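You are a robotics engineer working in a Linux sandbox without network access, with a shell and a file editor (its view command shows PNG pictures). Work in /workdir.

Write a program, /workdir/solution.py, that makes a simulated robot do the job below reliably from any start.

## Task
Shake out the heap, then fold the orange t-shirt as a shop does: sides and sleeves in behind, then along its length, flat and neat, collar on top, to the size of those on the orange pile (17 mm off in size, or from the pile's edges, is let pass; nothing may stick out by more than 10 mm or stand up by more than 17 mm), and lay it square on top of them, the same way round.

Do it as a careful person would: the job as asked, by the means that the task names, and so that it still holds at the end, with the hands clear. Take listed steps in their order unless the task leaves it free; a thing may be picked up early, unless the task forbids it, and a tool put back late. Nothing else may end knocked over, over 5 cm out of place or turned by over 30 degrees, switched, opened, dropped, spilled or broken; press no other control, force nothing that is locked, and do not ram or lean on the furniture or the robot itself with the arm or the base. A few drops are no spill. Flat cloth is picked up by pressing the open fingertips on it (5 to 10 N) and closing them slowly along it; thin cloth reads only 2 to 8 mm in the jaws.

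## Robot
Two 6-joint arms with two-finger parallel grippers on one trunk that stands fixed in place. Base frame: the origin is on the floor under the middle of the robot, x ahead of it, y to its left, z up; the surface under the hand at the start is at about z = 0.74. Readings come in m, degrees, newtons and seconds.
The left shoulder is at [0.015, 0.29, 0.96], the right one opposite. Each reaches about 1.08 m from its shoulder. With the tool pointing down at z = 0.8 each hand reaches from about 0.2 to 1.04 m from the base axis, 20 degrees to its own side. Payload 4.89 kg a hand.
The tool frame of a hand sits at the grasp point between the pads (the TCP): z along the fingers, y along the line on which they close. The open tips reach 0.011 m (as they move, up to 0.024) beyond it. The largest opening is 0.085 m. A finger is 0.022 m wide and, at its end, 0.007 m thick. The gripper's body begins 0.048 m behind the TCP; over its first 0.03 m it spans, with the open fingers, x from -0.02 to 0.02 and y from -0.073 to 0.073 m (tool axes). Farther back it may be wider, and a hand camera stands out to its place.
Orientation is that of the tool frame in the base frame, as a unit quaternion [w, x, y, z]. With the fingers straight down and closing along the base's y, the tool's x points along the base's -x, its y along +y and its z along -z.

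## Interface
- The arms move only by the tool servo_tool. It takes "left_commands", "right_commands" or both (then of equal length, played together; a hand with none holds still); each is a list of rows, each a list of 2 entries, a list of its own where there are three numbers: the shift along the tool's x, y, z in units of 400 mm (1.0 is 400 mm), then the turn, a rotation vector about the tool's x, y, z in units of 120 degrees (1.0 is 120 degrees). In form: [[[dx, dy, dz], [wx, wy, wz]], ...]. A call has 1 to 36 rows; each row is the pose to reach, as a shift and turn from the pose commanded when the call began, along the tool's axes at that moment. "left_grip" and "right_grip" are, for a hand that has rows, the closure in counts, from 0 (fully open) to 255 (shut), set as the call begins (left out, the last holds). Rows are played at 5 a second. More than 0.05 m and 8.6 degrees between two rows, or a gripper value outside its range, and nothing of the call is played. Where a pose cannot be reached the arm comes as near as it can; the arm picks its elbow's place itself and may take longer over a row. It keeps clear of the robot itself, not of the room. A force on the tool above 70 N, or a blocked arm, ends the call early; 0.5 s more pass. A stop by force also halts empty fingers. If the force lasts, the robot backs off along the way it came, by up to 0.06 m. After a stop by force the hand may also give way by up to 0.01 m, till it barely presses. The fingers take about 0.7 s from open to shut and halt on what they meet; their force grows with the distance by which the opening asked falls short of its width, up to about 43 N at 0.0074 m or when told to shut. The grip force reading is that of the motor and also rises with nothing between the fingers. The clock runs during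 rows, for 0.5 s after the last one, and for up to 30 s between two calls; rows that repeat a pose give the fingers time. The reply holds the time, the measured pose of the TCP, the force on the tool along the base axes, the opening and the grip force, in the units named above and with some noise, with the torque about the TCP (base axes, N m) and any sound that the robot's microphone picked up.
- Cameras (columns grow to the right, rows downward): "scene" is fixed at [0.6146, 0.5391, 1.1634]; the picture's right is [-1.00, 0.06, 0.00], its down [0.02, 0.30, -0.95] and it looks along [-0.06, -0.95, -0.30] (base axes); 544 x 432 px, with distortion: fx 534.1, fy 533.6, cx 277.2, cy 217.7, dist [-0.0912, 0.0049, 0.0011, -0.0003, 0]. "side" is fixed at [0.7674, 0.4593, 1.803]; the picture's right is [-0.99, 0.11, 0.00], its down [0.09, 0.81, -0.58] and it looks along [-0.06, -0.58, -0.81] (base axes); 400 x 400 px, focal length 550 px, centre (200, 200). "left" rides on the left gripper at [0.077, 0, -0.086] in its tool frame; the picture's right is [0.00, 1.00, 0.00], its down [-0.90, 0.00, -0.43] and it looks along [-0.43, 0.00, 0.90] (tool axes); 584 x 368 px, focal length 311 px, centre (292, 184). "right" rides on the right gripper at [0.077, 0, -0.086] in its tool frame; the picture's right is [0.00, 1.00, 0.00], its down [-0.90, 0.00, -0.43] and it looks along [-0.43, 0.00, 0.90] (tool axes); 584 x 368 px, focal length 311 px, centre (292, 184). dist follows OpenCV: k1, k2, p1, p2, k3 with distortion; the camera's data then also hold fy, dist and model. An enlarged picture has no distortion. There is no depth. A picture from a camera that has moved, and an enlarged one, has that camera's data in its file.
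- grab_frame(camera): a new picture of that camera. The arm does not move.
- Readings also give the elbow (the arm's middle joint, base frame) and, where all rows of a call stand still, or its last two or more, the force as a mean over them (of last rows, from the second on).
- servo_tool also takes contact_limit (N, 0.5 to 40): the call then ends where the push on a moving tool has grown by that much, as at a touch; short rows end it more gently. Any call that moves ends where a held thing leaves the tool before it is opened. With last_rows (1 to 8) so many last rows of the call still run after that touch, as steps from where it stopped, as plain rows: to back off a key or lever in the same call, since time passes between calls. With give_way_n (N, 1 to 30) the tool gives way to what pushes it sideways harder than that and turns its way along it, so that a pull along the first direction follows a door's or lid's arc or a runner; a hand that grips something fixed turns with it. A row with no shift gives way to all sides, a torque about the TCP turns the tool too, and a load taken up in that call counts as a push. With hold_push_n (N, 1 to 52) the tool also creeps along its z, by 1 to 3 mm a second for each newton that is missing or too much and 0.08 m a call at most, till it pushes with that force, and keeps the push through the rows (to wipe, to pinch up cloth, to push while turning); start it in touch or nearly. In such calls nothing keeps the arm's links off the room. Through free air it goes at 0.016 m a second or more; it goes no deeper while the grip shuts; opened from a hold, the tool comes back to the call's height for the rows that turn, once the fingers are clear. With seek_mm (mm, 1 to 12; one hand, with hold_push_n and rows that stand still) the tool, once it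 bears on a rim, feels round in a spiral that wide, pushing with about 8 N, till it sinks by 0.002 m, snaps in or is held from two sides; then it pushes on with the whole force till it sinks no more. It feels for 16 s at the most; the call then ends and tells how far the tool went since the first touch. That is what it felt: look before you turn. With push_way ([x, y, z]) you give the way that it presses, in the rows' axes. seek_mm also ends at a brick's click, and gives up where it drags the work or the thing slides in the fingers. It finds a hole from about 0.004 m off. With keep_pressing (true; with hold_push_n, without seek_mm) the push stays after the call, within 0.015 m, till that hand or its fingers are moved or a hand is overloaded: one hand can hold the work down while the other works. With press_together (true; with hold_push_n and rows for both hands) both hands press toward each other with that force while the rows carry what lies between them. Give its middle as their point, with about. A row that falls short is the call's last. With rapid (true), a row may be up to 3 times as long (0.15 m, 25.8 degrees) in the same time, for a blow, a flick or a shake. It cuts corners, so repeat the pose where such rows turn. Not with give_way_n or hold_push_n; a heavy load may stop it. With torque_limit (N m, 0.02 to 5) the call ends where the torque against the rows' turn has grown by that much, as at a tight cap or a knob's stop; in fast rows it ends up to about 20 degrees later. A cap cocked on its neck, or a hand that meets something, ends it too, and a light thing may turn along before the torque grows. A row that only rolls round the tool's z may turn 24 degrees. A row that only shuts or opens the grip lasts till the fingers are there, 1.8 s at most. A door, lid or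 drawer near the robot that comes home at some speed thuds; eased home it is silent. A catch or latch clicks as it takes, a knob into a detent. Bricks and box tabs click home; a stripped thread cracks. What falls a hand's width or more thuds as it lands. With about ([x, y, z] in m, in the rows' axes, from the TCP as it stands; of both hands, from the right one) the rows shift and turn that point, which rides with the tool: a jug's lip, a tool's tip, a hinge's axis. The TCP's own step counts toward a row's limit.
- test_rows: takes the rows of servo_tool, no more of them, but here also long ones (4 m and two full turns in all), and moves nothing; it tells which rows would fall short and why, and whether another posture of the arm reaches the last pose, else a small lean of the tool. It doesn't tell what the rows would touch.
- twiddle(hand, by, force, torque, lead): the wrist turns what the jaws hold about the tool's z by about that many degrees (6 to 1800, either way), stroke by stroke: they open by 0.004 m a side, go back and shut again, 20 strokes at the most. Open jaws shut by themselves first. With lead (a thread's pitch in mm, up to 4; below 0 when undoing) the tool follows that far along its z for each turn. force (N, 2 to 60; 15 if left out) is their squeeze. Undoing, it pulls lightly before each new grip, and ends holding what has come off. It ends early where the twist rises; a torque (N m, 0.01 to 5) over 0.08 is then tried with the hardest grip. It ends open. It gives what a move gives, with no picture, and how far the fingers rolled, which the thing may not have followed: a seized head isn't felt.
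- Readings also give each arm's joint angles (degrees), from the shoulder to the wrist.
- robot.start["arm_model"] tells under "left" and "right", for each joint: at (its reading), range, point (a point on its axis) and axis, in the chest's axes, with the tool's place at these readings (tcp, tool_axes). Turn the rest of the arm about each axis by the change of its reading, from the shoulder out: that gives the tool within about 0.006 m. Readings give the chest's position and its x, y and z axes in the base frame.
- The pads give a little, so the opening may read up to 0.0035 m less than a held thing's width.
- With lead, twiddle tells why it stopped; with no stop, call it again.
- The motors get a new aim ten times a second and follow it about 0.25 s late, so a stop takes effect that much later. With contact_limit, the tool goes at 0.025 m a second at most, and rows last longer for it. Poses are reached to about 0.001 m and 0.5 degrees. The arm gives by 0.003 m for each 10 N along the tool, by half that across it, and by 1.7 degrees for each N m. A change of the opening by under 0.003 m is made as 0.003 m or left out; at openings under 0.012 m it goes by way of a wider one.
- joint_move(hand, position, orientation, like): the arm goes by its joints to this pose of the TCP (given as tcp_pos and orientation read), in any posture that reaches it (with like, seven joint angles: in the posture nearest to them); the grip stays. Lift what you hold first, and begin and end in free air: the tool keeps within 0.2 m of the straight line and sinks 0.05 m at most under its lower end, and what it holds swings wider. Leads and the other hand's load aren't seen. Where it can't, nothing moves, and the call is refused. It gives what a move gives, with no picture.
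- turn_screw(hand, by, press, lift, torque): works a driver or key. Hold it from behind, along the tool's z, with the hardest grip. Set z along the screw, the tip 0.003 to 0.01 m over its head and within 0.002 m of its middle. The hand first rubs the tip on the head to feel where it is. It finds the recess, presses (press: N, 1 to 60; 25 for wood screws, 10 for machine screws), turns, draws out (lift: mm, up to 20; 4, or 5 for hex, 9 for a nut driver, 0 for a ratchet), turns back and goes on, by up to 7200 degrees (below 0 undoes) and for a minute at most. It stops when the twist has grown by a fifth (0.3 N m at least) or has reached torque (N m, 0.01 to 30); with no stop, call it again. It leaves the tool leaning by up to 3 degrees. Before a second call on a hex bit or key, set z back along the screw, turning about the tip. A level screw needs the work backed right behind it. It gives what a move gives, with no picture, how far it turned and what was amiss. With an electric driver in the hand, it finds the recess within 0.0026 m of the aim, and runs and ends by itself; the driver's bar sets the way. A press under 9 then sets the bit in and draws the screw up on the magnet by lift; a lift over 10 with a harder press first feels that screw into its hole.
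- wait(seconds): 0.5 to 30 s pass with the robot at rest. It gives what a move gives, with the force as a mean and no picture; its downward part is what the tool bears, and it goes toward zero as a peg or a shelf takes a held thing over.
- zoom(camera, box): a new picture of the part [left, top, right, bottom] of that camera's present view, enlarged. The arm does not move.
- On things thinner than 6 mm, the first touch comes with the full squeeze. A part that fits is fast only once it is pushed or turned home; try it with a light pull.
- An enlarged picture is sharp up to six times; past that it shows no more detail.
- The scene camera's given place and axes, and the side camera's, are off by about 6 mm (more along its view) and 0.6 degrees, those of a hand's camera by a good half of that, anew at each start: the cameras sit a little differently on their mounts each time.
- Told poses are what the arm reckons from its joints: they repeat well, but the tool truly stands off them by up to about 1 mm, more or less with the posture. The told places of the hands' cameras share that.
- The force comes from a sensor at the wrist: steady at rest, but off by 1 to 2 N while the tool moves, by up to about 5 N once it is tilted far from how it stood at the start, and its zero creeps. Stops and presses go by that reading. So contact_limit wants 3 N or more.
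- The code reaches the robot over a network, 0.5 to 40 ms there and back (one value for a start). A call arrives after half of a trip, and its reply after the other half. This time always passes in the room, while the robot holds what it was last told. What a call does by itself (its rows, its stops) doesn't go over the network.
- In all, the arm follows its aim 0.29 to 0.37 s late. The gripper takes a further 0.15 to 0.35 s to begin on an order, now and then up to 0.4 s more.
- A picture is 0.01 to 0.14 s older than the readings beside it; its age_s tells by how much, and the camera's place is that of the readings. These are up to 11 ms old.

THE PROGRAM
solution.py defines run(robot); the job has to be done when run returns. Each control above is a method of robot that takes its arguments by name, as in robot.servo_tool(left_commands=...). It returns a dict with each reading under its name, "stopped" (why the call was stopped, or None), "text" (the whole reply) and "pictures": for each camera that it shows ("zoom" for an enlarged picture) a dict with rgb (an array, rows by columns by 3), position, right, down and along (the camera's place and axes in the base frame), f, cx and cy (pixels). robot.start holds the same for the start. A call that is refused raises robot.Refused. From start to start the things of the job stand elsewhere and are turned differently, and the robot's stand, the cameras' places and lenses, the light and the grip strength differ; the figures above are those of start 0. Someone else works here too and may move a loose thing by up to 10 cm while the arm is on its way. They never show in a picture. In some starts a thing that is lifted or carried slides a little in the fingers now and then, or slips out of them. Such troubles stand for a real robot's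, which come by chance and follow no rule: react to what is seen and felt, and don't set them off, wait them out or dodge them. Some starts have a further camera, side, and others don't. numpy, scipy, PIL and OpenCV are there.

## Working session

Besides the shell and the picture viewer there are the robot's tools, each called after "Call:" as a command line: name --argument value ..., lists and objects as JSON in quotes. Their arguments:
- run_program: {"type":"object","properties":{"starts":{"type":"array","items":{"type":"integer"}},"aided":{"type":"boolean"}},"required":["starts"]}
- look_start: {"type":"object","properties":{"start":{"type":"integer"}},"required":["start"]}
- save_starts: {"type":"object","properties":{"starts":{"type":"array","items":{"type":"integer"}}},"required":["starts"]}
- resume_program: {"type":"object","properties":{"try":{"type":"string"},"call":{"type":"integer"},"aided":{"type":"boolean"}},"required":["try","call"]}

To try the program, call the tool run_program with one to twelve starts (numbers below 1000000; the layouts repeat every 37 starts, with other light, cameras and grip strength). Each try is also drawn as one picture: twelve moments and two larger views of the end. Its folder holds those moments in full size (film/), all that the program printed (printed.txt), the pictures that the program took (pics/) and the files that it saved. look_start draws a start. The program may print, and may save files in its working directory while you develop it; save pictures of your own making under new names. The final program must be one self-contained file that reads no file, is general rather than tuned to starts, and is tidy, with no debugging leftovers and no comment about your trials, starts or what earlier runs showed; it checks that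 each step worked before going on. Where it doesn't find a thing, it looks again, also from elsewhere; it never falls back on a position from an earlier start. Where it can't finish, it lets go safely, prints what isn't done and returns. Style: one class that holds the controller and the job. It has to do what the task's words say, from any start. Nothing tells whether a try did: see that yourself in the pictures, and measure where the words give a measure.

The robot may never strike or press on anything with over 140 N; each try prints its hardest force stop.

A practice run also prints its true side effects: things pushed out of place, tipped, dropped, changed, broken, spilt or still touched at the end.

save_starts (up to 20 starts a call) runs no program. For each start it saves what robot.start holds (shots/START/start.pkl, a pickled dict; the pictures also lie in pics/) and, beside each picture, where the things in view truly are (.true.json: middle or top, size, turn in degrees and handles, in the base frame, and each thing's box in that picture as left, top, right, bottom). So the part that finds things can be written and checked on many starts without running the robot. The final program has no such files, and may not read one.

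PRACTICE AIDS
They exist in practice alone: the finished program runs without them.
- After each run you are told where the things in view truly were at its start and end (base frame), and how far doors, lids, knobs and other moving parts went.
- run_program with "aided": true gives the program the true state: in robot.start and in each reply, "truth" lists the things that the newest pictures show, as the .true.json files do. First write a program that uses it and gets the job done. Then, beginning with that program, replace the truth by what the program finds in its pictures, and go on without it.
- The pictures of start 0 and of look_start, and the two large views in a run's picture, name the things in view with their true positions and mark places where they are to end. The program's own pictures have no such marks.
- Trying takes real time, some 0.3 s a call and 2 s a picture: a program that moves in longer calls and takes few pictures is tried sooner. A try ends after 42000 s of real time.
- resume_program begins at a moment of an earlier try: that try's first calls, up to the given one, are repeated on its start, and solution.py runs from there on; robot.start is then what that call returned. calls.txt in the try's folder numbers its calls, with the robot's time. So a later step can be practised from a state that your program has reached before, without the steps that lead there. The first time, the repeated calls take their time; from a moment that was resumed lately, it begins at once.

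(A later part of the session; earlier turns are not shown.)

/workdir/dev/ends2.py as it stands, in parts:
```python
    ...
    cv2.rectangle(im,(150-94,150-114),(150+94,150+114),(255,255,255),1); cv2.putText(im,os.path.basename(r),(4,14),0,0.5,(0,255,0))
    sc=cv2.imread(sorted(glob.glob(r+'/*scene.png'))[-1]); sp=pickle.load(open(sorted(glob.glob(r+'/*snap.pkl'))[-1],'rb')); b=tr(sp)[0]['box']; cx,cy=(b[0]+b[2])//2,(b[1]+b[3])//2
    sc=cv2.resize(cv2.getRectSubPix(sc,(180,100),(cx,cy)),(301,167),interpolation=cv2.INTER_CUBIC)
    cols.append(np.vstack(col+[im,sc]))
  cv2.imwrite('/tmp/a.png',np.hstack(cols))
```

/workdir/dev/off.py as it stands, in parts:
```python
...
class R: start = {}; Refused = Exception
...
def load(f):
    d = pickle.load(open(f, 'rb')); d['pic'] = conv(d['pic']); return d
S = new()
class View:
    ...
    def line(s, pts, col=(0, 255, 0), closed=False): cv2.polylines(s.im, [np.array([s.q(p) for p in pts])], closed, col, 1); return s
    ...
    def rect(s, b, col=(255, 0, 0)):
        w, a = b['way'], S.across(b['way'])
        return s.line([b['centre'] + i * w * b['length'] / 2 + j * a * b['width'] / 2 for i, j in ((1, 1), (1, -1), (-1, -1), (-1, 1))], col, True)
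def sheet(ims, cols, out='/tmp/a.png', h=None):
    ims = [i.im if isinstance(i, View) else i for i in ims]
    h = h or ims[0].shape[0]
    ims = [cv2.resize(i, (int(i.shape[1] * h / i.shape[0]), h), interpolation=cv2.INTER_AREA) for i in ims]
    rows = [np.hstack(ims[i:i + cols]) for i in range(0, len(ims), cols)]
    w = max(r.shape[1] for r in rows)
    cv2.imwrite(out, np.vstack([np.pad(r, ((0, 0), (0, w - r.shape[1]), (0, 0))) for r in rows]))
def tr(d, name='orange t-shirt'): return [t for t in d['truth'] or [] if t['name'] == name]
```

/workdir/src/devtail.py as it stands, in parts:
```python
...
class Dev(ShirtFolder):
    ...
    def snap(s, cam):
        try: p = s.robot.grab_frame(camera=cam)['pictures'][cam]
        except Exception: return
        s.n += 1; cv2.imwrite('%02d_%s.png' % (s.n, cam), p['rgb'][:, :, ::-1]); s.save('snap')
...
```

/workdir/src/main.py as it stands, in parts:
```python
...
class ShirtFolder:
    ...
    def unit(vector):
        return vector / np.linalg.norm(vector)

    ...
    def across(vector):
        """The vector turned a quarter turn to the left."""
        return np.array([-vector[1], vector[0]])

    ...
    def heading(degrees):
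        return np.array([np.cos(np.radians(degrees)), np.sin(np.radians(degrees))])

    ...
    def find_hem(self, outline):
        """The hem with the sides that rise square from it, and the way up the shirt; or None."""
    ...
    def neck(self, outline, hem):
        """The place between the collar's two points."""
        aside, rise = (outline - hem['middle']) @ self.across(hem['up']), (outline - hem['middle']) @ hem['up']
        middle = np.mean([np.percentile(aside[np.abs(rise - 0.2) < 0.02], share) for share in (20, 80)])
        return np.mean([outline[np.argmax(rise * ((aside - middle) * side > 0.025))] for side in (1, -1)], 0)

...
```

```bash
cd /workdir && cat dev/stages.py; echo -----; cat dev/sim.py; echo ----; cat runs/012_start3/log.txt | tail -60
```

```text
import sys; sys.path.insert(0,'/workdir/dev')
from off import *
import os,re
rows=[]; size=int(sys.argv[2]) if len(sys.argv)>2 else 300; pat=sys.argv[3] if len(sys.argv)>3 else 'look_(open|fold|<|square|tidy|lay|job)'
for r in sorted(sum((glob.glob('/workdir/runs/'+g) for g in sys.argv[1].split(',')),[])):
    ims=[];last=None
    for f in sorted(glob.glob(r+'/*look_*.pkl')):
        if not re.search(pat,f): continue
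        d=load(f); t=d['thing']
        if t is None: continue
        if 'look_job' in f and np.linalg.norm(t['middle']-d['pile']['middle'])<0.03: continue
        if 'open' in f and t['area']<0.04 and not ims: continue
        c=(t['outline'].min(0)+t['outline'].max(0))/2; h=0.26 if t['area']>0.06 else 0.16
        v=View(d['pic'],c,h,2*h/size,t['height']).text(os.path.basename(r)[9:]+' '+os.path.basename(f)[:-4].replace('look_',''))
        if last is not None and np.linalg.norm(t['middle']-last['middle'])<0.004 and abs(t['area']-last['area'])<0.002 and 'open' in f: ims.pop()
        ims.append(v.im[:size,:size]); last=t
    if ims: rows.append(np.hstack(ims))
w=max(r.shape[1] for r in rows)
cv2.imwrite('/tmp/a.png',np.vstack([np.pad(r,((0,0),(0,w-r.shape[1]),(0,0))) for r in rows]))
-----
"""Kinematic robot with a toy cloth and rendered hand pictures: finds code errors and reach trouble offline."""
import sys, os, pickle, json, inspect, numpy as np, cv2
from scipy.spatial.transform import Rotation as Rot
from scipy.ndimage import gaussian_filter
sys.path.insert(0, '/workdir/dev'); import kin, off
from off import S
H = ('left', 'right')
rng = np.random.default_rng(0)
TEX = gaussian_filter(rng.normal(size=(1400, 2000)), 1.5).astype(np.float32); TEX /= TEX.std()
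def fill(poly, step=0.001):
    lo = poly.min(0); m = np.zeros(tuple(((poly.max(0) - lo) / step + 2).astype(int)), np.uint8)
    cv2.fillPoly(m, [np.round((poly - lo) / step).astype(np.int32)[:, ::-1].copy()], 1)
    return np.argwhere(m) * step + lo
half = [(0, .16), (.29, .16), (.285, .195), (.31, .21), (.40, .185), (.42, .10), (.44, .045), (.428, .02)]
SH = fill(np.array(half + [(a, -b) for a, b in half[::-1]]))
PR = ((SH[:, 0] > .19) & (SH[:, 0] < .25) & (np.abs(SH[:, 1]) < .06) & (np.sin(SH[:, 1] * 400) > 0.3)) | ((SH[:, 0] > .29) & (SH[:, 0] < .305) & (np.abs(SH[:, 1]) < .055))
_d = off.load('/workdir/runs/005_start1/06_heapz_right.pkl'); _t = off.tr(_d)[0]
HEAP = min(S.things(_d['pic'], 0.004), key=lambda t: np.linalg.norm(t['middle'] - _t['centre'][:2]))['outline']; HC = np.array(_t['own_corners'] + [_t['neck']])[:, :2]
def rigid(A, B):
    a, b = A.mean(0), B.mean(0); z = ((B - b) @ [1, 1j] * np.conj((A - a) @ [1, 1j])).sum(); t = np.angle(z)
    return lambda P: (P - a) @ np.array([[np.cos(t), np.sin(t)], [-np.sin(t), np.cos(t)]]) + b
WALLS = {0: -0.592, 1: -0.636, 2: -0.592, 3: -0.59, 4: -0.642, 5: -0.594, 6: -0.592, 7: -0.784, 8: -0.792, 9: -0.638, 10: -0.594, 11: -0.592, 12: -0.742, 13: -0.64, 14: -0.59, 15: -0.588, 16: -0.64, 17: -0.694, 18: -0.586, 19: -0.594, 20: -0.686, 21: -0.694, 22: -0.592, 23: -0.69, 24: -0.59, 25: -0.582, 26: -0.79, 27: -0.646, 28: -0.586, 29: -0.592, 30: -0.584, 31: -0.586, 32: -0.646, 33: -0.686, 34: -0.738, 35: -0.588, 36: -0.694}
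class Sim:
    class Refused(Exception): pass
    def __init__(s, start=0, quiet=False):
        s.start = pickle.load(open(f'/workdir/shots/{start}/start.pkl', 'rb'))
        T = json.load(open(f'/workdir/shots/{start}/pics/000_scene.true.json'))['things']
        for c in ('right', 'left', 'side'):
            f = f'/workdir/shots/{start}/pics/000_{c}.true.json'
            if os.path.exists(f): T += json.load(open(f))['things']
        p = max((t for t in T if t['name'].startswith('folded orange')), key=lambda t: t['centre'][2]); h = [t for t in T if t['name'] == 'orange t-shirt'][0]
        s.pc, s.pw = np.array(p['centre'][:2]), S.heading(p['yaw'] + 90); A = np.array([s.pw, S.across(s.pw)])
        hp = [(-.11, .085), (-.1, .09), (.098, .09), (.11, .045), (.1, 0)]
        own = fill(np.array(hp + [(a, -b) for a, b in hp[::-1]])); s.pile = own @ A + s.pc; s.pile_print = (own[:, 0] < -.03) & (own[:, 0] > -.06) & (np.abs(own[:, 1]) < .05)
        s.wall = WALLS.get(start, min(-0.59, s.pile[:, 1].min() - 0.045))
        s.cloth = fill(rigid(HC, np.array(h['own_corners'] + [h['neck']])[:, :2])(HEAP)); s.white = np.zeros(len(s.cloth), bool); s.front = s.white.copy(); s.level = 0.004
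        s.st = dict(s.start); s.k = 0; s.notes = []; s.grabbed = None; s.pics = 0
        s.P = {h: (np.array(s.st[h + '_tcp_pos']), Rot.from_quat(np.roll(s.st[h + '_orientation'], -1)).as_matrix()) for h in H}
        s.err = {h: Rot.from_rotvec(np.random.default_rng(start).normal(size=3) * 0.008) for h in H}
        s.trail = []
    def tip(s, h): return s.P[h][0] + 0.023 * s.P[h][1][:, 2]
    def note(s, *a): s.notes.append(' '.join(map(str, a)))
    def servo_tool(s, rapid=False, **a):
        names = [f.function for f in inspect.stack(0)]; where = '>'.join(n for n in names[::-1] if n not in ('play', 'move', 'wrapped', 'run', 'job', 'servo_tool', '<module>', 'one', 'carry', '__init__', '_launch', '_bootstrap', 'worker', '_Popen', 'start', 'Pool', '_repopulate_pool', '_repopulate_pool_static'))[-50:]
        P0 = dict(s.P); n = len(a.get('left_commands') or a['right_commands']); assert n <= 36; worst = np.full(4, 9.0); s.k += 1
        moving = [h for h in H if h + '_commands' in a]
        if a.get(moving[0] + '_grip') == 255 and a.get('hold_push_n'):
            s.grabbed = {h: s.tip(h)[:2] for h in moving}; s.trail = []; s.who = names
            for h in moving:
                if np.linalg.norm(s.cloth - s.grabbed[h], axis=1).min() > 0.002: s.note('pinch off cloth', where, h)
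        elif s.grabbed and a.get(moving[0] + '_grip', 255) < 250: s.drop(); s.grabbed = None
        for i in range(n):
            for h in moving:
                d, w = a[h + '_commands'][i]
                q = (P0[h][0] + P0[h][1] @ np.array(d) * 0.4, P0[h][1] @ Rot.from_rotvec(np.array(w) * 120, degrees=True).as_matrix())
                k = 3 if rapid else 1
                if np.linalg.norm(q[0] - s.P[h][0]) > 0.05 * k or np.degrees(Rot.from_matrix(q[1].T @ s.P[h][1]).magnitude()) > 8.6 * k: s.note('TOO LONG', where, h, i, np.linalg.norm(q[0] - s.P[h][0]).round(3))
                s.P[h] = q
            s.trail.append({h: s.tip(h) for h in H})
            worst = np.minimum(worst, [*kin.check(s.P['left'], s.P['right']), s.wall_room()])
        if worst.min() < 0.008: s.note('tight', s.k, where, worst.round(3), s.P['left'][0].round(2), s.P['right'][0].round(2))
        s.st = dict(s.st, stopped=None); s.st['time_s'] += 0.2 * n + 0.5
        for h in H:
            s.st[h + '_tcp_pos'] = s.P[h][0].tolist(); s.st[h + '_orientation'] = np.roll(Rot.from_matrix(s.P[h][1]).as_quat(), 1).tolist()
            if h + '_grip' in a: s.st[h + '_opening'] = max(0.004 if s.grabbed else 0.0, 0.085 * (1 - a[h + '_grip'] / 255))
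        return s.st
    def wall_room(s):
        t = off.new(); t.state = {'right_tcp_pos': s.P['right'][0], 'right_orientation': np.roll(Rot.from_matrix(s.P['right'][1]).as_quat(), 1)}; t.wall = s.wall
        return t.arm('right', t.measured_pose('right'))[0]['wall']
    def drop(s):
        a = np.array(list(s.grabbed.values())); b = np.array([s.tip(h)[:2] for h in s.grabbed]); mid = b.mean(0)
        if len(a) == 1: s.cloth = s.cloth + b[0] - a[0]; return
        way = S.across(S.unit(b[0] - b[1])); way *= np.sign(way @ (mid - (s.trail[-8]['left'] + s.trail[-8]['right'])[:2] / 2))
        if 'shake_out' in s.who:
            A = np.array([way, S.across(way)]); s.cloth = (np.c_[np.where(SH[:, 0] > .31, .62 - SH[:, 0], SH[:, 0]), SH[:, 1]] - [.32, 0]) @ A + mid; s.white = PR.copy(); s.front = SH[:, 0] > .28
        elif 'hang_by_hem' in s.who:
            A = np.array([-way, S.across(way)]); s.cloth = (SH - [.012, 0]) @ A + mid; s.white = PR.copy(); s.front = PR & False
        elif 'fold' in s.who:
            out = S.unit((a - b).mean(0)); m = (a + b).mean(0) / 2 - 0.0075 * out * ('fold_side' in s.who) - 0.011 * out * ('fold_side' not in s.who); r = (s.cloth - m) @ out
            keep = (0 if 'fold_side' in s.who else 0.0)
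            s.cloth = np.where((r > 0)[:, None], s.cloth - 2 * r[:, None] * out, s.cloth) if 'fold_side' in s.who else np.where((r > 0.011)[:, None], s.cloth - (2 * r[:, None] - 0.022) * out, s.cloth)
            if 'fold_side' not in s.who: s.front = r > 0.011; s.level = 0.015
        else:
            s.cloth = rigid(a, b)(s.cloth); s.level = 0.055 if np.linalg.norm(s.cloth.mean(0) - s.pc) < 0.1 else 0.015
    def render(s, hand, box=None):
        tcp, R = s.P[hand]; pos = tcp + R @ [0.077, 0, -0.086]; ax = np.array([[0, 1, 0], [-.903, 0, -.43], [-.43, 0, .903]]); told = ax @ R.T; true = s.err[hand].apply(ax) @ R.T
        f, c, (w, h) = 310.7, np.array([292., 184.]), (584, 368)
        if box is not None:
            k = min(6, 700 / max(box[2] - box[0], box[3] - box[1])); f *= k; c = (c - box[:2]) * k; w, h = int((box[2] - box[0]) * k), int((box[3] - box[1]) * k)
        u, v = np.meshgrid(np.arange(w) + .5, np.arange(h) + .5); rays = np.stack([(u - c[0]) / f, (v - c[1]) / f, np.ones_like(u)], -1) @ true
        def hit(z): p = pos + rays * ((0.74 + z - pos[2]) / np.minimum(rays[..., 2:], -1e-3)); return p, np.stack([(p[..., 1] + 1) * 1000, p[..., 0] * 1000], -1).astype(np.float32)
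        p, uv = hit(0); g = 120 * (1 - 0.1 * np.exp(-((p[..., 1] - s.wall) / 0.003) ** 2)); im = np.repeat(g[..., None], 3, 2)
        for pts, white, z in sorted([(s.pile, s.pile_print, 0.036), (s.cloth, s.white & s.front, s.level)], key=lambda t: t[2]):
            m = np.zeros((2,) + TEX.shape, np.uint8); q = np.clip(np.round((pts + [0, 1]) * 1000).astype(int), 0, np.array(TEX.shape) - 1); m[0][q[:, 0], q[:, 1]] = 1; m[1][q[white, 0], q[white, 1]] = 1
            p, uv = hit(z); a, b = (cv2.remap(cv2.morphologyEx(k, cv2.MORPH_CLOSE, np.ones((3, 3))).astype(np.float32), uv, None, cv2.INTER_LINEAR)[..., None] for k in m)
            col = (np.array([200, 95, 40]) * (1 - b) + 225 * b) * (1 + 0.03 * cv2.remap(TEX, uv, None, cv2.INTER_LINEAR))[..., None]; im = im * (1 - a) + col * a
        s.pics += 1; s.k += 1
        return {'rgb': im.clip(0, 255).astype(np.uint8), 'position': pos, 'right': told[0], 'down': told[1], 'along': told[2], 'f': f, 'cx': c[0], 'cy': c[1]}
    def grab_frame(s, camera): return dict(s.st, pictures={camera: s.render(camera)})
    def zoom(s, camera, box): return dict(s.st, pictures={'zoom': s.render(camera, box)})
    def wait(s, seconds): return s.st
def one(n):
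    import time, traceback; t0 = time.time(); r = Sim(n); s = off.M.ShirtFolder(r)
    try: s.job(); end = 'ok'
    except RuntimeError as e: end = 'FAIL %s in %s' % (e, [f.name for f in traceback.extract_tb(e.__traceback__)][2:])
    except Exception: end = traceback.format_exc()
    A = np.array([r.pw, S.across(r.pw)]); q = (r.cloth - r.pc) @ A.T
    cal = {h: np.degrees((Rot.from_rotvec(s.camera_turn[h]) * r.err[h].inv()).as_rotvec()[:2]).round(2).tolist() for h in H if s.camera_turn[h] is not None}
    return '\n   '.join(['L%d %s t=%.0f calls=%d pics=%d cpu=%.0f ext %s %s cal %s' % (n, end, r.st['time_s'], r.k, r.pics, time.time() - t0, q.min(0).round(3), q.max(0).round(3), cal)] + r.notes[:8])
if __name__ == '__main__':
    from multiprocessing import Pool
    cv2.setNumThreads(1)
    L = [int(a) for a in sys.argv[1:]] or range(37)
    if len(L) == 1: print(one(L[0]))
    else:
        with Pool(2) as p:
            for line in p.imap(one, L): print(line, flush=True)
----
#106 [fold_in_half>fold_in_half>fold>let_go>let_go] t=153.8 real=2229 l [0.81, 0.15, 0.776] o0.0264 F[-0.4, 0.0, 1.2] r [0.81, 0.007, 0.775] o0.0264 F[-0.4, 0.6, -0.8] 
#107 [fold_in_half>fold_in_half>fold>let_go>let_go] t=155.4 real=2254 l [0.816, 0.15, 0.886] o0.0505 F[-0.2, 0.0, 0.2] r [0.814, 0.007, 0.886] o0.0505 F[-0.3, 0.3, -1.1] 
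= fold True
#108 [old_in_half>fold_in_half>look_at_shirt>look>look>view>travel] t=158.9 real=2263 l [0.715, 0.08, 1.059] o0.0851 F[-0.4, 0.2, -0.3] r [0.47, -0.329, 1.066] o0.0851 F[0.1, 0.1, -0.9] 
saved 21_look_foldinhalf call 110 [([[0.786, 0.119, 0.749], [0.786, 0.033, 0.752], [0.721, 0.007, 0.762], [0.721, 0.105, 0.748]], [0.835, 0.069, 0.742], 0.28, 0.782)]
= box {'area': 0.0406, 'middle': [0.7207, 0.0839], 'height': 0.015, 'print area': 0.0058, 'emblem': [0.7205, 0.0523], 'centre': [0.7273, 0.0842], 'way': [0.9999, -0.0135], 'length': 0.2363, 'width': 0.191, 'body width': 0.1861}
= fits True
#111 [fold_in_half>heights>heights>view>travel] t=160.3 real=2267 l [0.688, 0.084, 1.022] o0.0851 F[-0.1, -0.5, 0.4] r [0.47, -0.33, 1.065] o0.0851 F[-0.4, 0.4, -1.0] 
#114 [fold_in_half>heights>heights>view>travel] t=161.8 real=2271 l [0.728, 0.174, 1.021] o0.0851 F[-0.7, -1.0, 0.4] r [0.47, -0.33, 1.065] o0.0851 F[0.3, 0.9, -1.0] 
#117 [fold_in_half>heights>heights>view>travel] t=163.4 real=2275 l [0.78, 0.083, 1.023] o0.0851 F[-0.5, -0.6, 0.0] r [0.47, -0.33, 1.066] o0.0851 F[0.2, 0.6, -0.4] 
saved 22_heights call 119 [([[0.786, 0.119, 0.749], [0.786, 0.033, 0.752], [0.721, 0.007, 0.762], [0.721, 0.105, 0.748]], [0.835, 0.069, 0.742], 0.28, 0.782)]
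#120 [measure_pile>look>look>view>travel] t=167.6 real=2286 l [0.47, 0.38, 1.065] o0.0851 F[0.0, -0.4, 0.5] r [0.402, -0.28, 1.036] o0.0851 F[-0.1, 0.4, -0.9] 
saved 23_look_job call 122 [([[0.786, 0.119, 0.749], [0.786, 0.033, 0.752], [0.721, 0.007, 0.762], [0.721, 0.105, 0.748]], [0.835, 0.069, 0.742], 0.28, 0.782)]
= box {'area': 0.0372, 'middle': [0.4075, -0.2804], 'height': 0.029, 'print area': 0.0049, 'emblem': [0.3826, -0.3152], 'centre': [0.4078, -0.2797], 'way': [-0.9999, 0.0124], 'length': 0.2233, 'width': 0.1841, 'body width': 0.1801}
= box {'area': 0.0372, 'middle': [0.4075, -0.2804], 'height': 0.029, 'print area': 0.0049, 'emblem': [0.3826, -0.3152], 'centre': [0.4078, -0.2797], 'way': [0.9999, -0.0124], 'length': 0.2233, 'width': 0.1841, 'body width': 0.1801}
= plan 0.0601
#123 [lay_on_pile>pinch>travel] t=171.8 real=2299 l [0.623, 0.168, 0.882] o0.0505 F[1.2, -2.0, 0.1] r [0.616, 0.019, 0.881] o0.0505 F[-0.2, 0.6, -0.5] 
saved 24_hover call 124 [([[0.786, 0.119, 0.749], [0.786, 0.033, 0.752], [0.721, 0.007, 0.762], [0.721, 0.105, 0.748]], [0.835, 0.069, 0.742], 0.28, 0.782)]
saved 25_hover call 125 [([[0.786, 0.119, 0.749], [0.786, 0.033, 0.752], [0.721, 0.007, 0.762], [0.721, 0.105, 0.748]], [0.835, 0.069, 0.742], 0.28, 0.782)]
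#126 [lay_on_pile>pinch] t=173.1 real=2309 l [0.622, 0.167, 0.785] o0.0505 F[1.4, -2.1, 1.4] r [0.617, 0.019, 0.786] o0.0505 F[0.3, 0.8, -0.9] 
#127 [lay_on_pile>pinch] t=174.4 real=2340 l [0.622, 0.165, 0.768] o0.0508 F[2.0, -0.2, 6.4] r [0.618, 0.018, 0.768] o0.0512 F[1.2, 1.5, 8.3] 
#128 [lay_on_pile>pinch] t=176.1 real=2395 l [0.622, 0.165, 0.77] o0.0063 F[2.0, -3.0, 9.5] r [0.618, 0.019, 0.773] o0.0069 F[0.3, -0.3, 9.3] 
= pinch True
#129 [lay_on_pile>carry] t=181.5 real=2554 l [0.548, -0.201, 1.054] o0.0059 F[1.0, -2.3, 0.9] r [0.547, -0.347, 1.057] o0.0059 F[0.1, 0.5, -1.5] 
#130 [lay_on_pile>carry] t=185.2 real=2662 l [0.32, -0.197, 0.834] o0.0059 F[2.1, -2.5, 1.0] r [0.318, -0.345, 0.836] o0.0059 F[0.3, 0.6, -0.8] 
#131 [lay_on_pile] t=186.8 real=2727 l [0.32, -0.197, 0.818] o0.0059 F[1.3, -2.8, 2.2] r [0.317, -0.346, 0.82] o0.0059 F[-0.2, 1.3, 1.5] STOP stopped in row 1 (right hand): the force on the tool changed by as much as was asked; the commanded pose now lies on the row's line, as far along as the tool got
saved 27_snap call 132 [([[0.473, -0.247, 0.79], [0.468, -0.331, 0.796], [0.43, -0.357, 0.801], [0.437, -0.272, 0.787]], [0.516, -0.293, 0.783], 0.28, 0.818)]
#133 [lay_on_pile>let_go>let_go] t=188.3 real=2779 l [0.319, -0.197, 0.818] o0.0261 F[0.8, -2.2, 0.6] r [0.318, -0.346, 0.82] o0.0261 F[-0.3, 0.7, -1.0] 
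#134 [lay_on_pile>let_go>let_go] t=190.0 real=2824 l [0.319, -0.185, 0.925] o0.0502 F[0.9, -2.1, 1.4] r [0.316, -0.338, 0.929] o0.0502 F[-0.3, 1.2, -0.9] 
saved 29_snap call 135 [([[0.474, -0.247, 0.789], [0.469, -0.331, 0.795], [0.432, -0.357, 0.801], [0.438, -0.272, 0.787]], [0.516, -0.293, 0.783], 0.29, 0.817)]
= lay_on_pile True
pile {'area': 0.0372, 'middle': [0.4075, -0.2804], 'height': 0.029, 'print area': 0.0049, 'emblem': [0.3826, -0.3152], 'centre': [0.4078, -0.2797], 'way': [0.9999, -0.0124], 'length': 0.2233, 'width': 0.1841, 'body width': 0.1801, 'top': 0.037} {'left': [0.0006, 0.0028, 0.0002], 'right': [-0.0006, -0.006, -0.0002]}
#136 [look>look>view>travel] t=194.1 real=2838 l [0.471, 0.38, 1.065] o0.0851 F[-0.3, -0.4, 0.4] r [0.405, -0.279, 1.057] o0.0851 F[-0.8, 0.3, -0.9] 
saved 30_look_<module> call 138 [([[0.474, -0.247, 0.789], [0.469, -0.331, 0.795], [0.432, -0.357, 0.801], [0.438, -0.272, 0.787]], [0.516, -0.293, 0.783], 0.29, 0.818)]
saved 32_snap call 139 [([[0.474, -0.247, 0.789], [0.469, -0.331, 0.795], [0.432, -0.357, 0.801], [0.438, -0.272, 0.787]], [0.516, -0.293, 0.783], 0.29, 0.818)]
#140 [heights>heights>view>travel] t=195.4 real=2843 l [0.47, 0.38, 1.065] o0.0851 F[-0.1, -0.2, -0.7] r [0.368, -0.28, 1.053] o0.0851 F[-0.4, 0.6, -1.5] 
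#143 [heights>heights>view>travel] t=196.9 real=2849 l [0.469, 0.38, 1.065] o0.0851 F[0.7, -0.2, -0.4] r [0.408, -0.19, 1.053] o0.0851 F[-0.2, 0.5, -1.5] 
#146 [heights>heights>view>travel] t=198.4 real=2855 l [0.47, 0.38, 1.066] o0.0851 F[0.1, -0.5, 0.6] r [0.458, -0.28, 1.054] o0.0851 F[-0.4, 0.9, -1.2] 
saved 33_heights call 148 [([[0.474, -0.247, 0.789], [0.469, -0.331, 0.795], [0.432, -0.357, 0.801], [0.438, -0.272, 0.787]], [0.516, -0.293, 0.783], 0.29, 0.818)]
pat [-0.   -0.04] 0.08100000000000007
#149 [travel] t=201.6 real=2866 l [0.47, 0.38, 1.066] o0.0119 F[-0.5, -0.4, 0.2] r [0.407, -0.32, 0.886] o0.0116 F[0.2, 0.4, -0.8] 
#150 [] t=203.7 real=2912 l [0.47, 0.38, 1.066] o0.0119 F[-0.5, -0.3, 0.1] r [0.408, -0.32, 0.815] o0.0116 F[-1.2, -1.1, 11.3] 
#151 [] t=205.1 real=2942 l [0.47, 0.38, 1.066] o0.0119 F[-0.4, -0.4, 0.2] r [0.407, -0.319, 0.882] o0.0116 F[-0.2, 0.3, -1.1] 
pat [ 0.031 -0.   ] 0.07800000000000007
#152 [travel] t=206.4 real=2945 l [0.47, 0.38, 1.066] o0.0119 F[-0.1, -0.1, 0.3] r [0.438, -0.28, 0.883] o0.0116 F[-0.1, 0.3, -0.8] 
#153 [] t=208.5 real=2985 l [0.47, 0.38, 1.066] o0.0119 F[-0.1, 0.0, 0.3] r [0.439, -0.28, 0.813] o0.0116 F[-2.0, -0.2, 11.7] 
#154 [] t=209.9 real=3013 l [0.47, 0.38, 1.066] o0.0119 F[-0.3, 0.0, 0.3] r [0.439, -0.281, 0.879] o0.0116 F[-0.5, 0.4, -0.9] 
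pat [ 0.048 -0.055] 0.07700000000000007
#155 [travel] t=211.2 real=3016 l [0.47, 0.38, 1.066] o0.0119 F[-0.3, -0.1, 0.4] r [0.455, -0.335, 0.882] o0.0116 F[-0.3, 0.1, -1.3] 
#156 [] t=213.3 real=3059 l [0.47, 0.38, 1.066] o0.0119 F[-0.2, -0.3, 0.1] r [0.455, -0.336, 0.814] o0.0116 F[-3.0, -0.4, 14.0] 
#157 [] t=214.7 real=3094 l [0.47, 0.38, 1.066] o0.0119 F[-0.5, -0.3, 0.0] r [0.455, -0.336, 0.878] o0.0116 F[-0.2, 0.1, -0.9] 
pat [0.059 0.042] 0.07200000000000006
#158 [travel] t=216.2 real=3098 l [0.47, 0.38, 1.066] o0.0119 F[-0.2, -0.3, 0.0] r [0.468, -0.238, 0.877] o0.0116 F[0.0, -0.3, -0.8] 
#159 [] t=218.3 real=3139 l [0.47, 0.38, 1.066] o0.0119 F[-0.1, -0.3, 0.0] r [0.468, -0.237, 0.813] o0.0119 F[-1.9, 2.1, 12.2] 
#160 [] t=219.8 real=3168 l [0.47, 0.38, 1.066] o0.0119 F[0.2, 0.3, 0.3] r [0.466, -0.238, 0.873] o0.0116 F[-0.6, 0.0, -1.0] 
#161 [heights>heights>view>travel] t=221.8 real=3175 l [0.471, 0.38, 1.064] o0.0851 F[-0.3, -0.4, 0.4] r [0.368, -0.279, 1.053] o0.0848 F[-0.1, 1.0, -1.4] 
#164 [heights>heights>view>travel] t=223.3 real=3181 l [0.469, 0.38, 1.065] o0.0851 F[-0.1, 0.1, 0.9] r [0.408, -0.189, 1.053] o0.0848 F[-1.0, 0.3, -1.1] 
#167 [heights>heights>view>travel] t=224.9 real=3186 l [0.47, 0.38, 1.065] o0.0851 F[-0.6, 0.5, 0.0] r [0.458, -0.28, 1.054] o0.0848 F[0.5, 0.6, -0.8] 
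saved 34_heights call 169 [([[0.476, -0.246, 0.79], [0.473, -0.331, 0.791], [0.435, -0.357, 0.796], [0.436, -0.274, 0.787]], [0.517, -0.293, 0.783], 0.3, 0.811)]
saved 36_snap call 170 [([[0.476, -0.246, 0.79], [0.473, -0.331, 0.791], [0.435, -0.357, 0.796], [0.436, -0.274, 0.787]], [0.517, -0.293, 0.783], 0.3, 0.811)]
```

```bash
cd /workdir && python3 - <<'E'
import re
s=open('dev/ends2.py').read()
i=s.index("    sc=cv2.imread"); j=s.index("    cols.append")
s=s[:i]+s[j:]
s=s.replace("col+[im,sc]","col+[im]")
open('dev/ends2.py','w').write(s)
E
python3 dev/ends2.py '012_*'; python3 - <<'E'
import pickle,glob
d=pickle.load(open(sorted(glob.glob('/workdir/runs/012_start3/*snap.pkl'))[-1],'rb'))
for t in d['truth']: print(t)
E
```

```text
{'name': 'orange t-shirt', 'centre': [0.403, -0.28, 0.793], 'corners': [[0.304, -0.37, 0.789], [0.51, -0.383, 0.789], [0.524, -0.194, 0.781], [0.305, -0.187, 0.796]], 'top_z': 0.811, 'own_corners': [[0.476, -0.246, 0.79], [0.473, -0.331, 0.791], [0.435, -0.357, 0.796], [0.436, -0.274, 0.787]], 'lies_open': 0.3, 'neck': [0.517, -0.293, 0.783]}
{'name': 'folded orange t-shirt', 'centre': [0.409, -0.283, 0.771], 'size': [0.189, 0.229, 0.021], 'yaw': -91.0, 'tilt': 0, 'foot_top_z': [0.761, 0.782]}
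{'name': 'folded orange t-shirt', 'centre': [0.419, -0.28, 0.75], 'size': [0.189, 0.229, 0.021], 'yaw': -93.0, 'tilt': 0, 'foot_top_z': [0.738, 0.762]}
```

View /tmp/a.png

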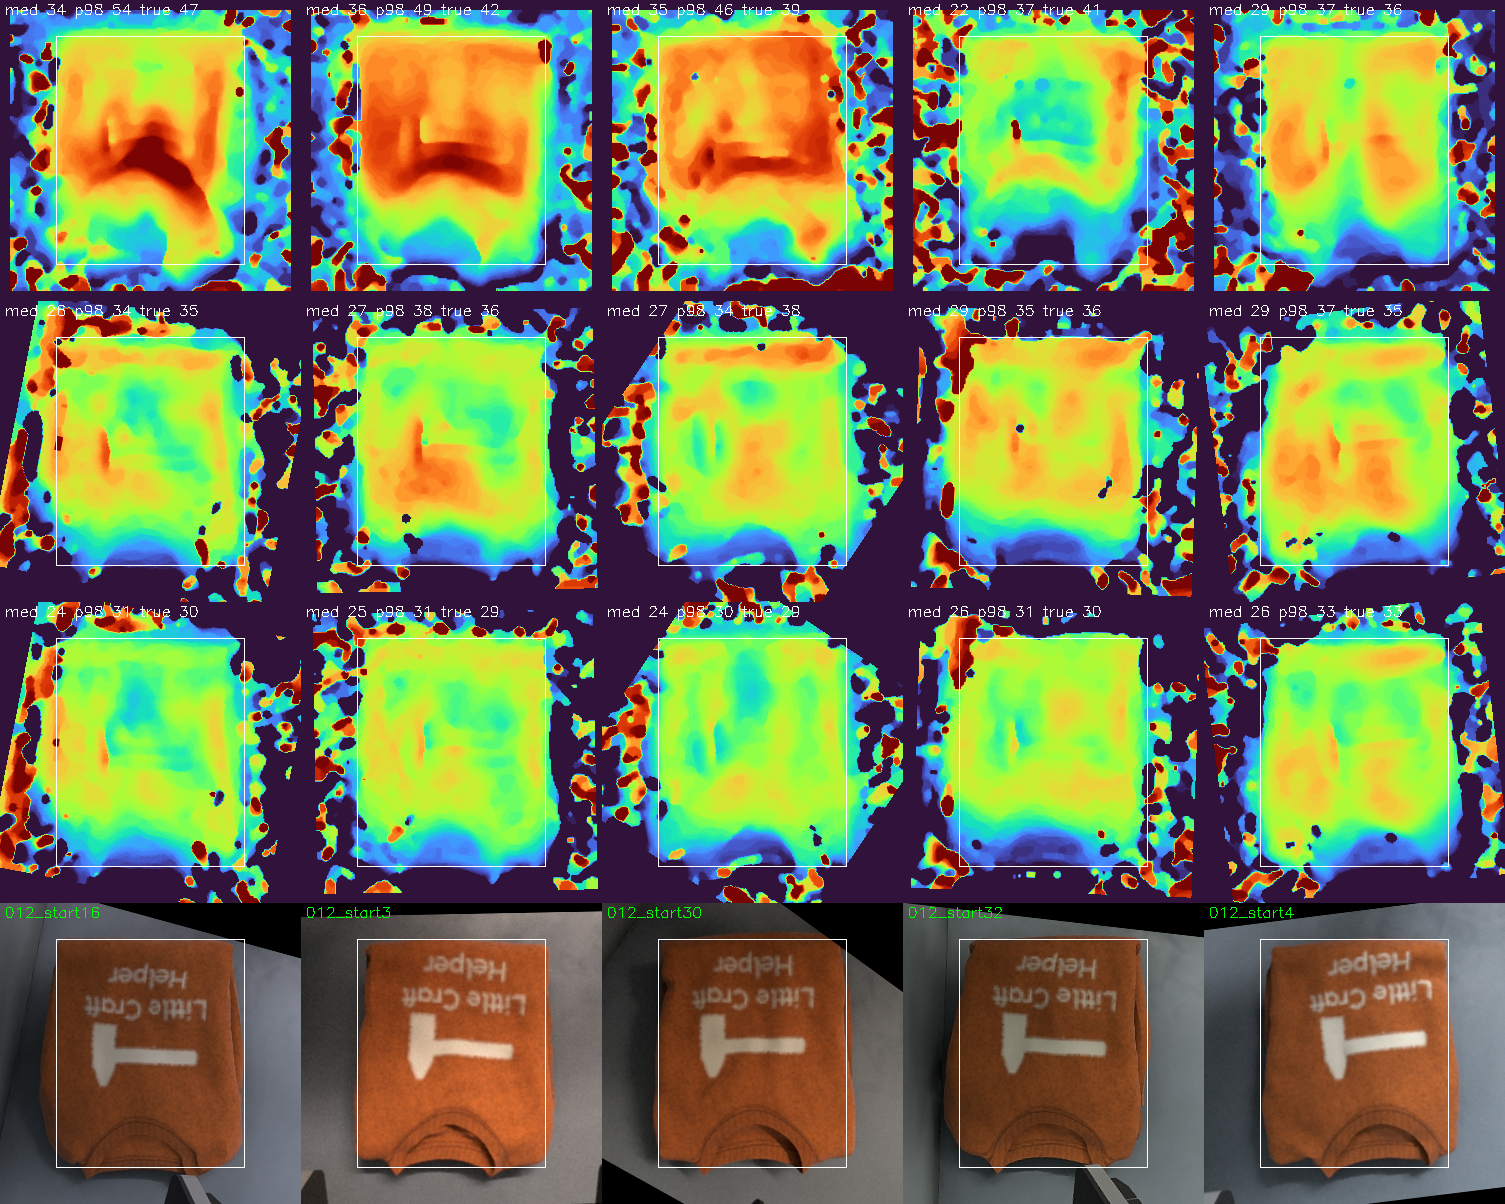

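```bash
cd /workdir && cat > dev/prof.py <<'E'
import sys; sys.path.insert(0,'/workdir/dev')
from off import *
import os,re
ims=[]
for r in sorted(sum((glob.glob('/workdir/runs/'+g) for g in sys.argv[1].split(',')),[])):
    fs=sorted(glob.glob(r+'/*look_foldsides.pkl')); fo=sorted(glob.glob(r+'/*look_openout.pkl')); fh=sorted(glob.glob(r+'/*look_foldinhalf.pkl'))
    if len(fs)<2: continue
    d0=load(fo[-1]); hem=S.find_hem(d0['thing']['outline']); up=S.unit(S.neck(d0['thing']['outline'],hem)-hem['middle']); a=S.across(up)
    print(os.path.basename(r),'pile bw',round(d0['pile']['body width'],3))
    for name,f in (('flat',fo[-1]),('one',fs[-2]),('two',fs[-1]))+((('half',fh[-1]),) if fh else ()):
        o=load(f)['thing']['outline']; rise=(o-hem['middle'])@up; side=(o-hem['middle'])@a
        L=[];R=[]
        for z in np.arange(0.02,0.43,0.04):
            m=np.abs(rise-z)<0.004
            L.append(side[m].max() if m.any() else 0); R.append(side[m].min() if m.any() else 0)
        print('  %5s'%name,' '.join('%4.0f'%(1000*v) for v in R),'|',' '.join('%4.0f'%(1000*v) for v in L),'| %.0f %.0f'%(rise.min()*1000,rise.max()*1000))
E
python3 dev/prof.py '012_*'; python3 dev/stages.py '012_*' 300 'look_(fold)'
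```

```text
012_start16 pile bw 0.181
   flat -156 -157 -158 -158 -158 -158 -197 -199 -185 -161  -76 |  154  159  161  162  162  162  208  209  197  180   95 | -11 439
    one  -83  -89  -91  -92  -91  -91  -91  -92  -93  -94  -75 |  144  149  152  154  155  155  205  203  190  163   71 | -20 433
    two  -83  -85  -85  -84  -84  -84  -85  -86  -86  -87  -60 |   97   95   95   92   89   85   85   85   86   88   63 | -22 425
   half  -89  -93  -92  -90  -90    0    0    0    0    0    0 |   95   99   96   93   89    0    0    0    0    0    0 | -57 193
012_start26 pile bw 0.183
   flat -153 -158 -159 -160 -160 -161 -208 -205 -183 -157  -76 |  153  158  159  160  160  160  209  212  198  172   87 | -8 438
    one  -89  -92  -92  -91  -90  -90  -87  -88  -89  -90  -71 |  140  144  146  148  150  152  201  204  190  153   66 | -11 432
    two  -84  -85  -84  -83  -83  -82  -81  -82  -82  -83  -58 |   66   77   84   88   91   92   91   92   93   94   66 | -19 426
012_start3 pile bw 0.18
   flat -157 -161 -163 -165 -166 -167 -204 -213 -199 -178  -95 |  157  158  158  158  158  157  170  190  188  178  100 | -3 443
    one  -74  -82  -87  -90  -92  -93  -93  -92  -94  -96  -87 |  140  142  144  147  148  147  175  184  182  161   79 | -10 437
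    two  -83  -85  -86  -85  -84  -84  -83  -82  -83  -85  -73 |  102   99   99  100   97   93   89   87   87   83   76 | -13 434
   half  -90  -90  -91  -90  -89    0    0    0    0    0    0 |   97   97   96   96   96    0    0    0    0    0    0 | -42 196
012_start30 pile bw 0.184
   flat -154 -154 -154 -154 -155 -154 -200 -202 -189 -161  -81 |  151  155  156  158  159  159  176  204  196  179   95 | -12 439
    one  -93  -96  -98  -97  -95  -95  -95  -98 -102 -100  -80 |  150  152  152  153  153  152  174  203  191  169   73 | -12 434
    two  -82  -86  -88  -88  -88  -90  -92  -96 -100  -99  -71 |   85   87   89   88   87   85   84   83   82   79   69 | -19 430
   half  -83  -87  -87  -86  -84    0    0    0    0    0    0 |   91   96   95   95   99    0    0    0    0    0    0 | -48 191
012_start32 pile bw 0.18
   flat -158 -159 -159 -159 -159 -160 -177 -195 -197 -162  -68 |  153  157  156  156  154  154  193  184  177  155   72 | -2 432
    one  -90  -91  -93  -92  -92  -92  -90  -91  -90  -90  -75 |  138  142  142  143  143  144  187  181  172  141   58 | -5 429
    two  -74  -75  -77  -77  -77  -77  -77  -78  -78  -79  -60 |   96   95   96   96   95   91   88   86   87   87   67 | -9 426
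   half  -84  -85  -86  -85  -83    0    0    0    0    0    0 |   89   92   90   89   90    0    0    0    0    0    0 | -46 189
012_start4 pile bw 0.18
   flat -153 -157 -161 -163 -164 -163 -207 -207 -192 -162  -77 |  147  155  154  155  155  155  172  190  186  160   75 | -8 435
    one  -84  -89  -92  -94  -94  -92  -90  -90  -94  -96  -80 |  135  142  143  145  146  146  173  188  182  152   59 | -16 432
    two  -81  -84  -87  -89  -89  -87  -86  -88  -92  -93  -74 |   90   91   94   94   91   89   87   87   87   85   64 | -22 431
   half  -85  -82  -81  -81  -83    0    0    0    0    0    0 |   92   98   98   99   95    0    0    0    0    0    0 | -46 194
```

View /tmp/a.png

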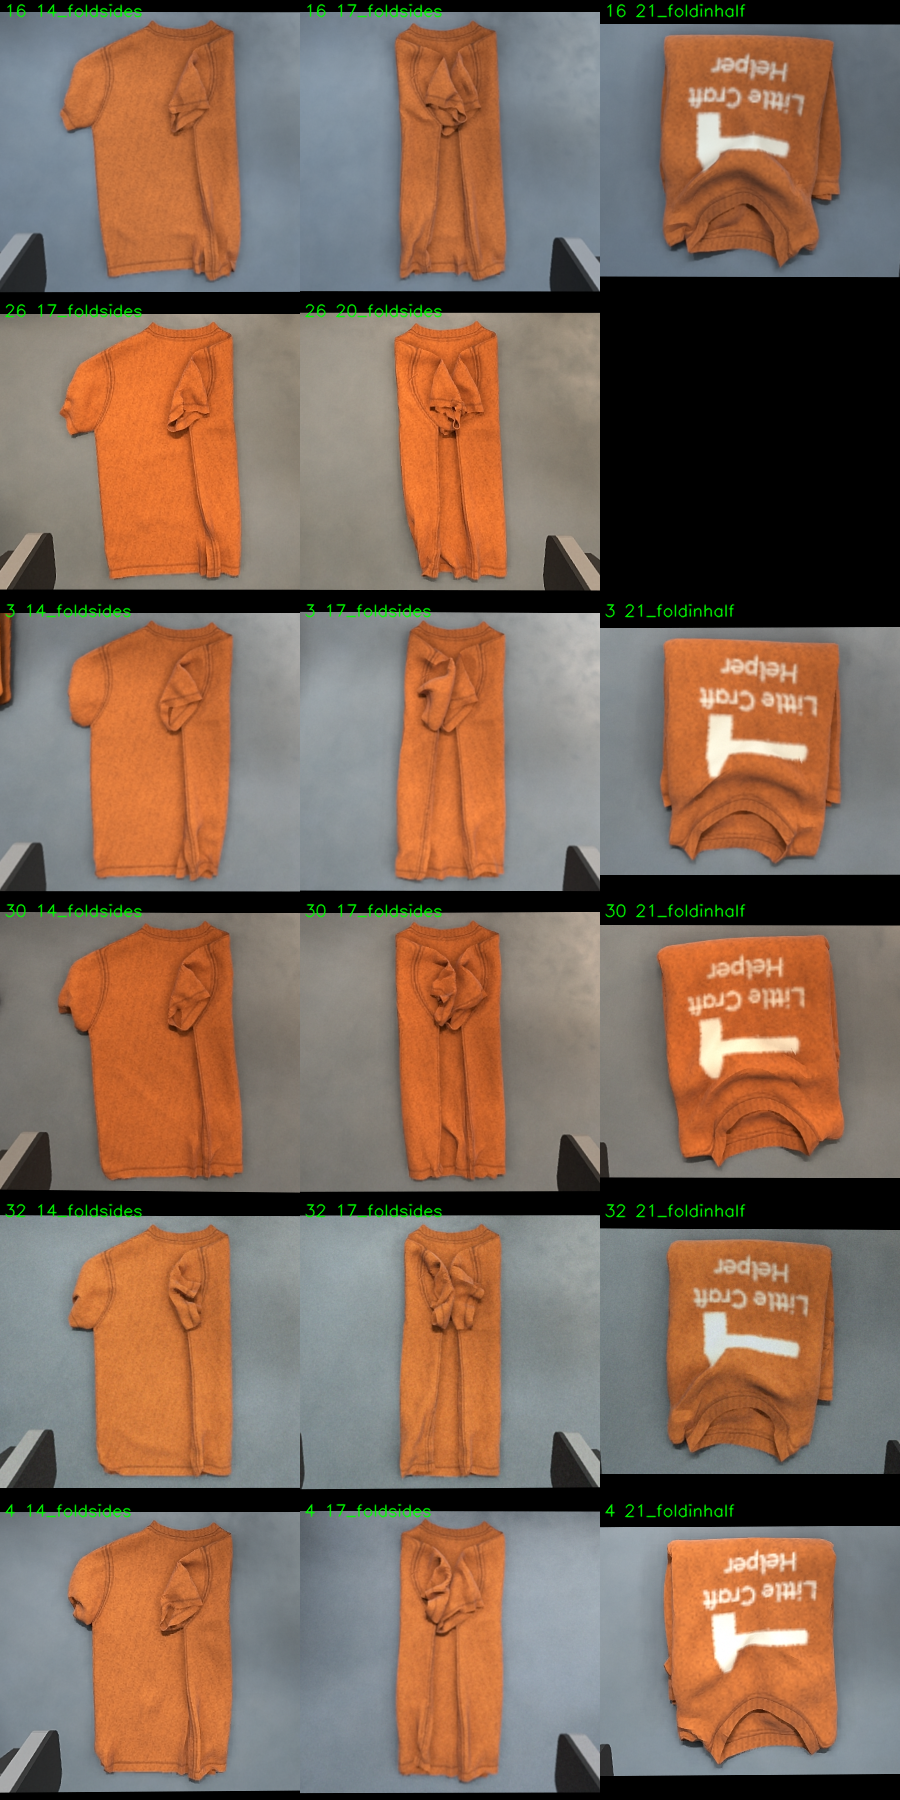

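```bash
cd /workdir && cat > /tmp/v.py <<'E'
import sys; sys.path.insert(0,'/workdir/dev')
from off import *
ims=[];ims2=[]
for n in (3,30,32):
    r='/workdir/runs/012_start%d/'%n
    for f,h,L in ((glob.glob(r+'*look_job.pkl')[0],0.034,ims),(glob.glob(r+'*look_<module>.pkl')[0],0.055,ims2)):
        d=load(f); T=sorted(tr(d,'folded orange t-shirt'),key=lambda t:-t['centre'][2])
        c,w=np.array(T[0]['centre'][:2]),S.heading(T[0]['yaw']+90)
        v=View(d['pic'],c,0.145,0.0006,h).rect({'centre':c,'way':w,'length':0.229,'width':0.189},(255,255,255))
        if h>0.04: v.line([p[:2] for p in tr(d)[0]['corners']],(0,255,0),True); print(tr(d)[0])
        L.append(v)
sheet(ims+ims2,3)
E
python3 /tmp/v.py
```

```text
{'name': 'orange t-shirt', 'centre': [0.402, -0.281, 0.795], 'corners': [[0.304, -0.37, 0.79], [0.505, -0.383, 0.786], [0.522, -0.194, 0.782], [0.304, -0.188, 0.796]], 'top_z': 0.818, 'own_corners': [[0.474, -0.247, 0.789], [0.469, -0.331, 0.795], [0.432, -0.357, 0.801], [0.438, -0.272, 0.787]], 'lies_open': 0.29, 'neck': [0.516, -0.293, 0.783]}
{'name': 'orange t-shirt', 'centre': [0.483, -0.395, 0.795], 'corners': [[0.357, -0.383, 0.797], [0.46, -0.525, 0.794], [0.634, -0.41, 0.79], [0.523, -0.253, 0.789]], 'top_z': 0.82, 'own_corners': [[0.52, -0.338, 0.79], [0.541, -0.385, 0.796], [0.539, -0.394, 0.798], [0.501, -0.308, 0.792]], 'lies_open': 0.3, 'neck': [0.583, -0.33, 0.783]}
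{'name': 'orange t-shirt', 'centre': [0.527, -0.513, 0.796], 'corners': [[0.435, -0.597, 0.797], [0.632, -0.609, 0.775], [0.64, -0.427, 0.781], [0.428, -0.425, 0.8]], 'top_z': 0.818, 'own_corners': [[0.585, -0.484, 0.795], [0.592, -0.583, 0.794], [0.574, -0.561, 0.795], [0.57, -0.474, 0.801]], 'lies_open': 0.29, 'neck': [0.645, -0.511, 0.783]}
```

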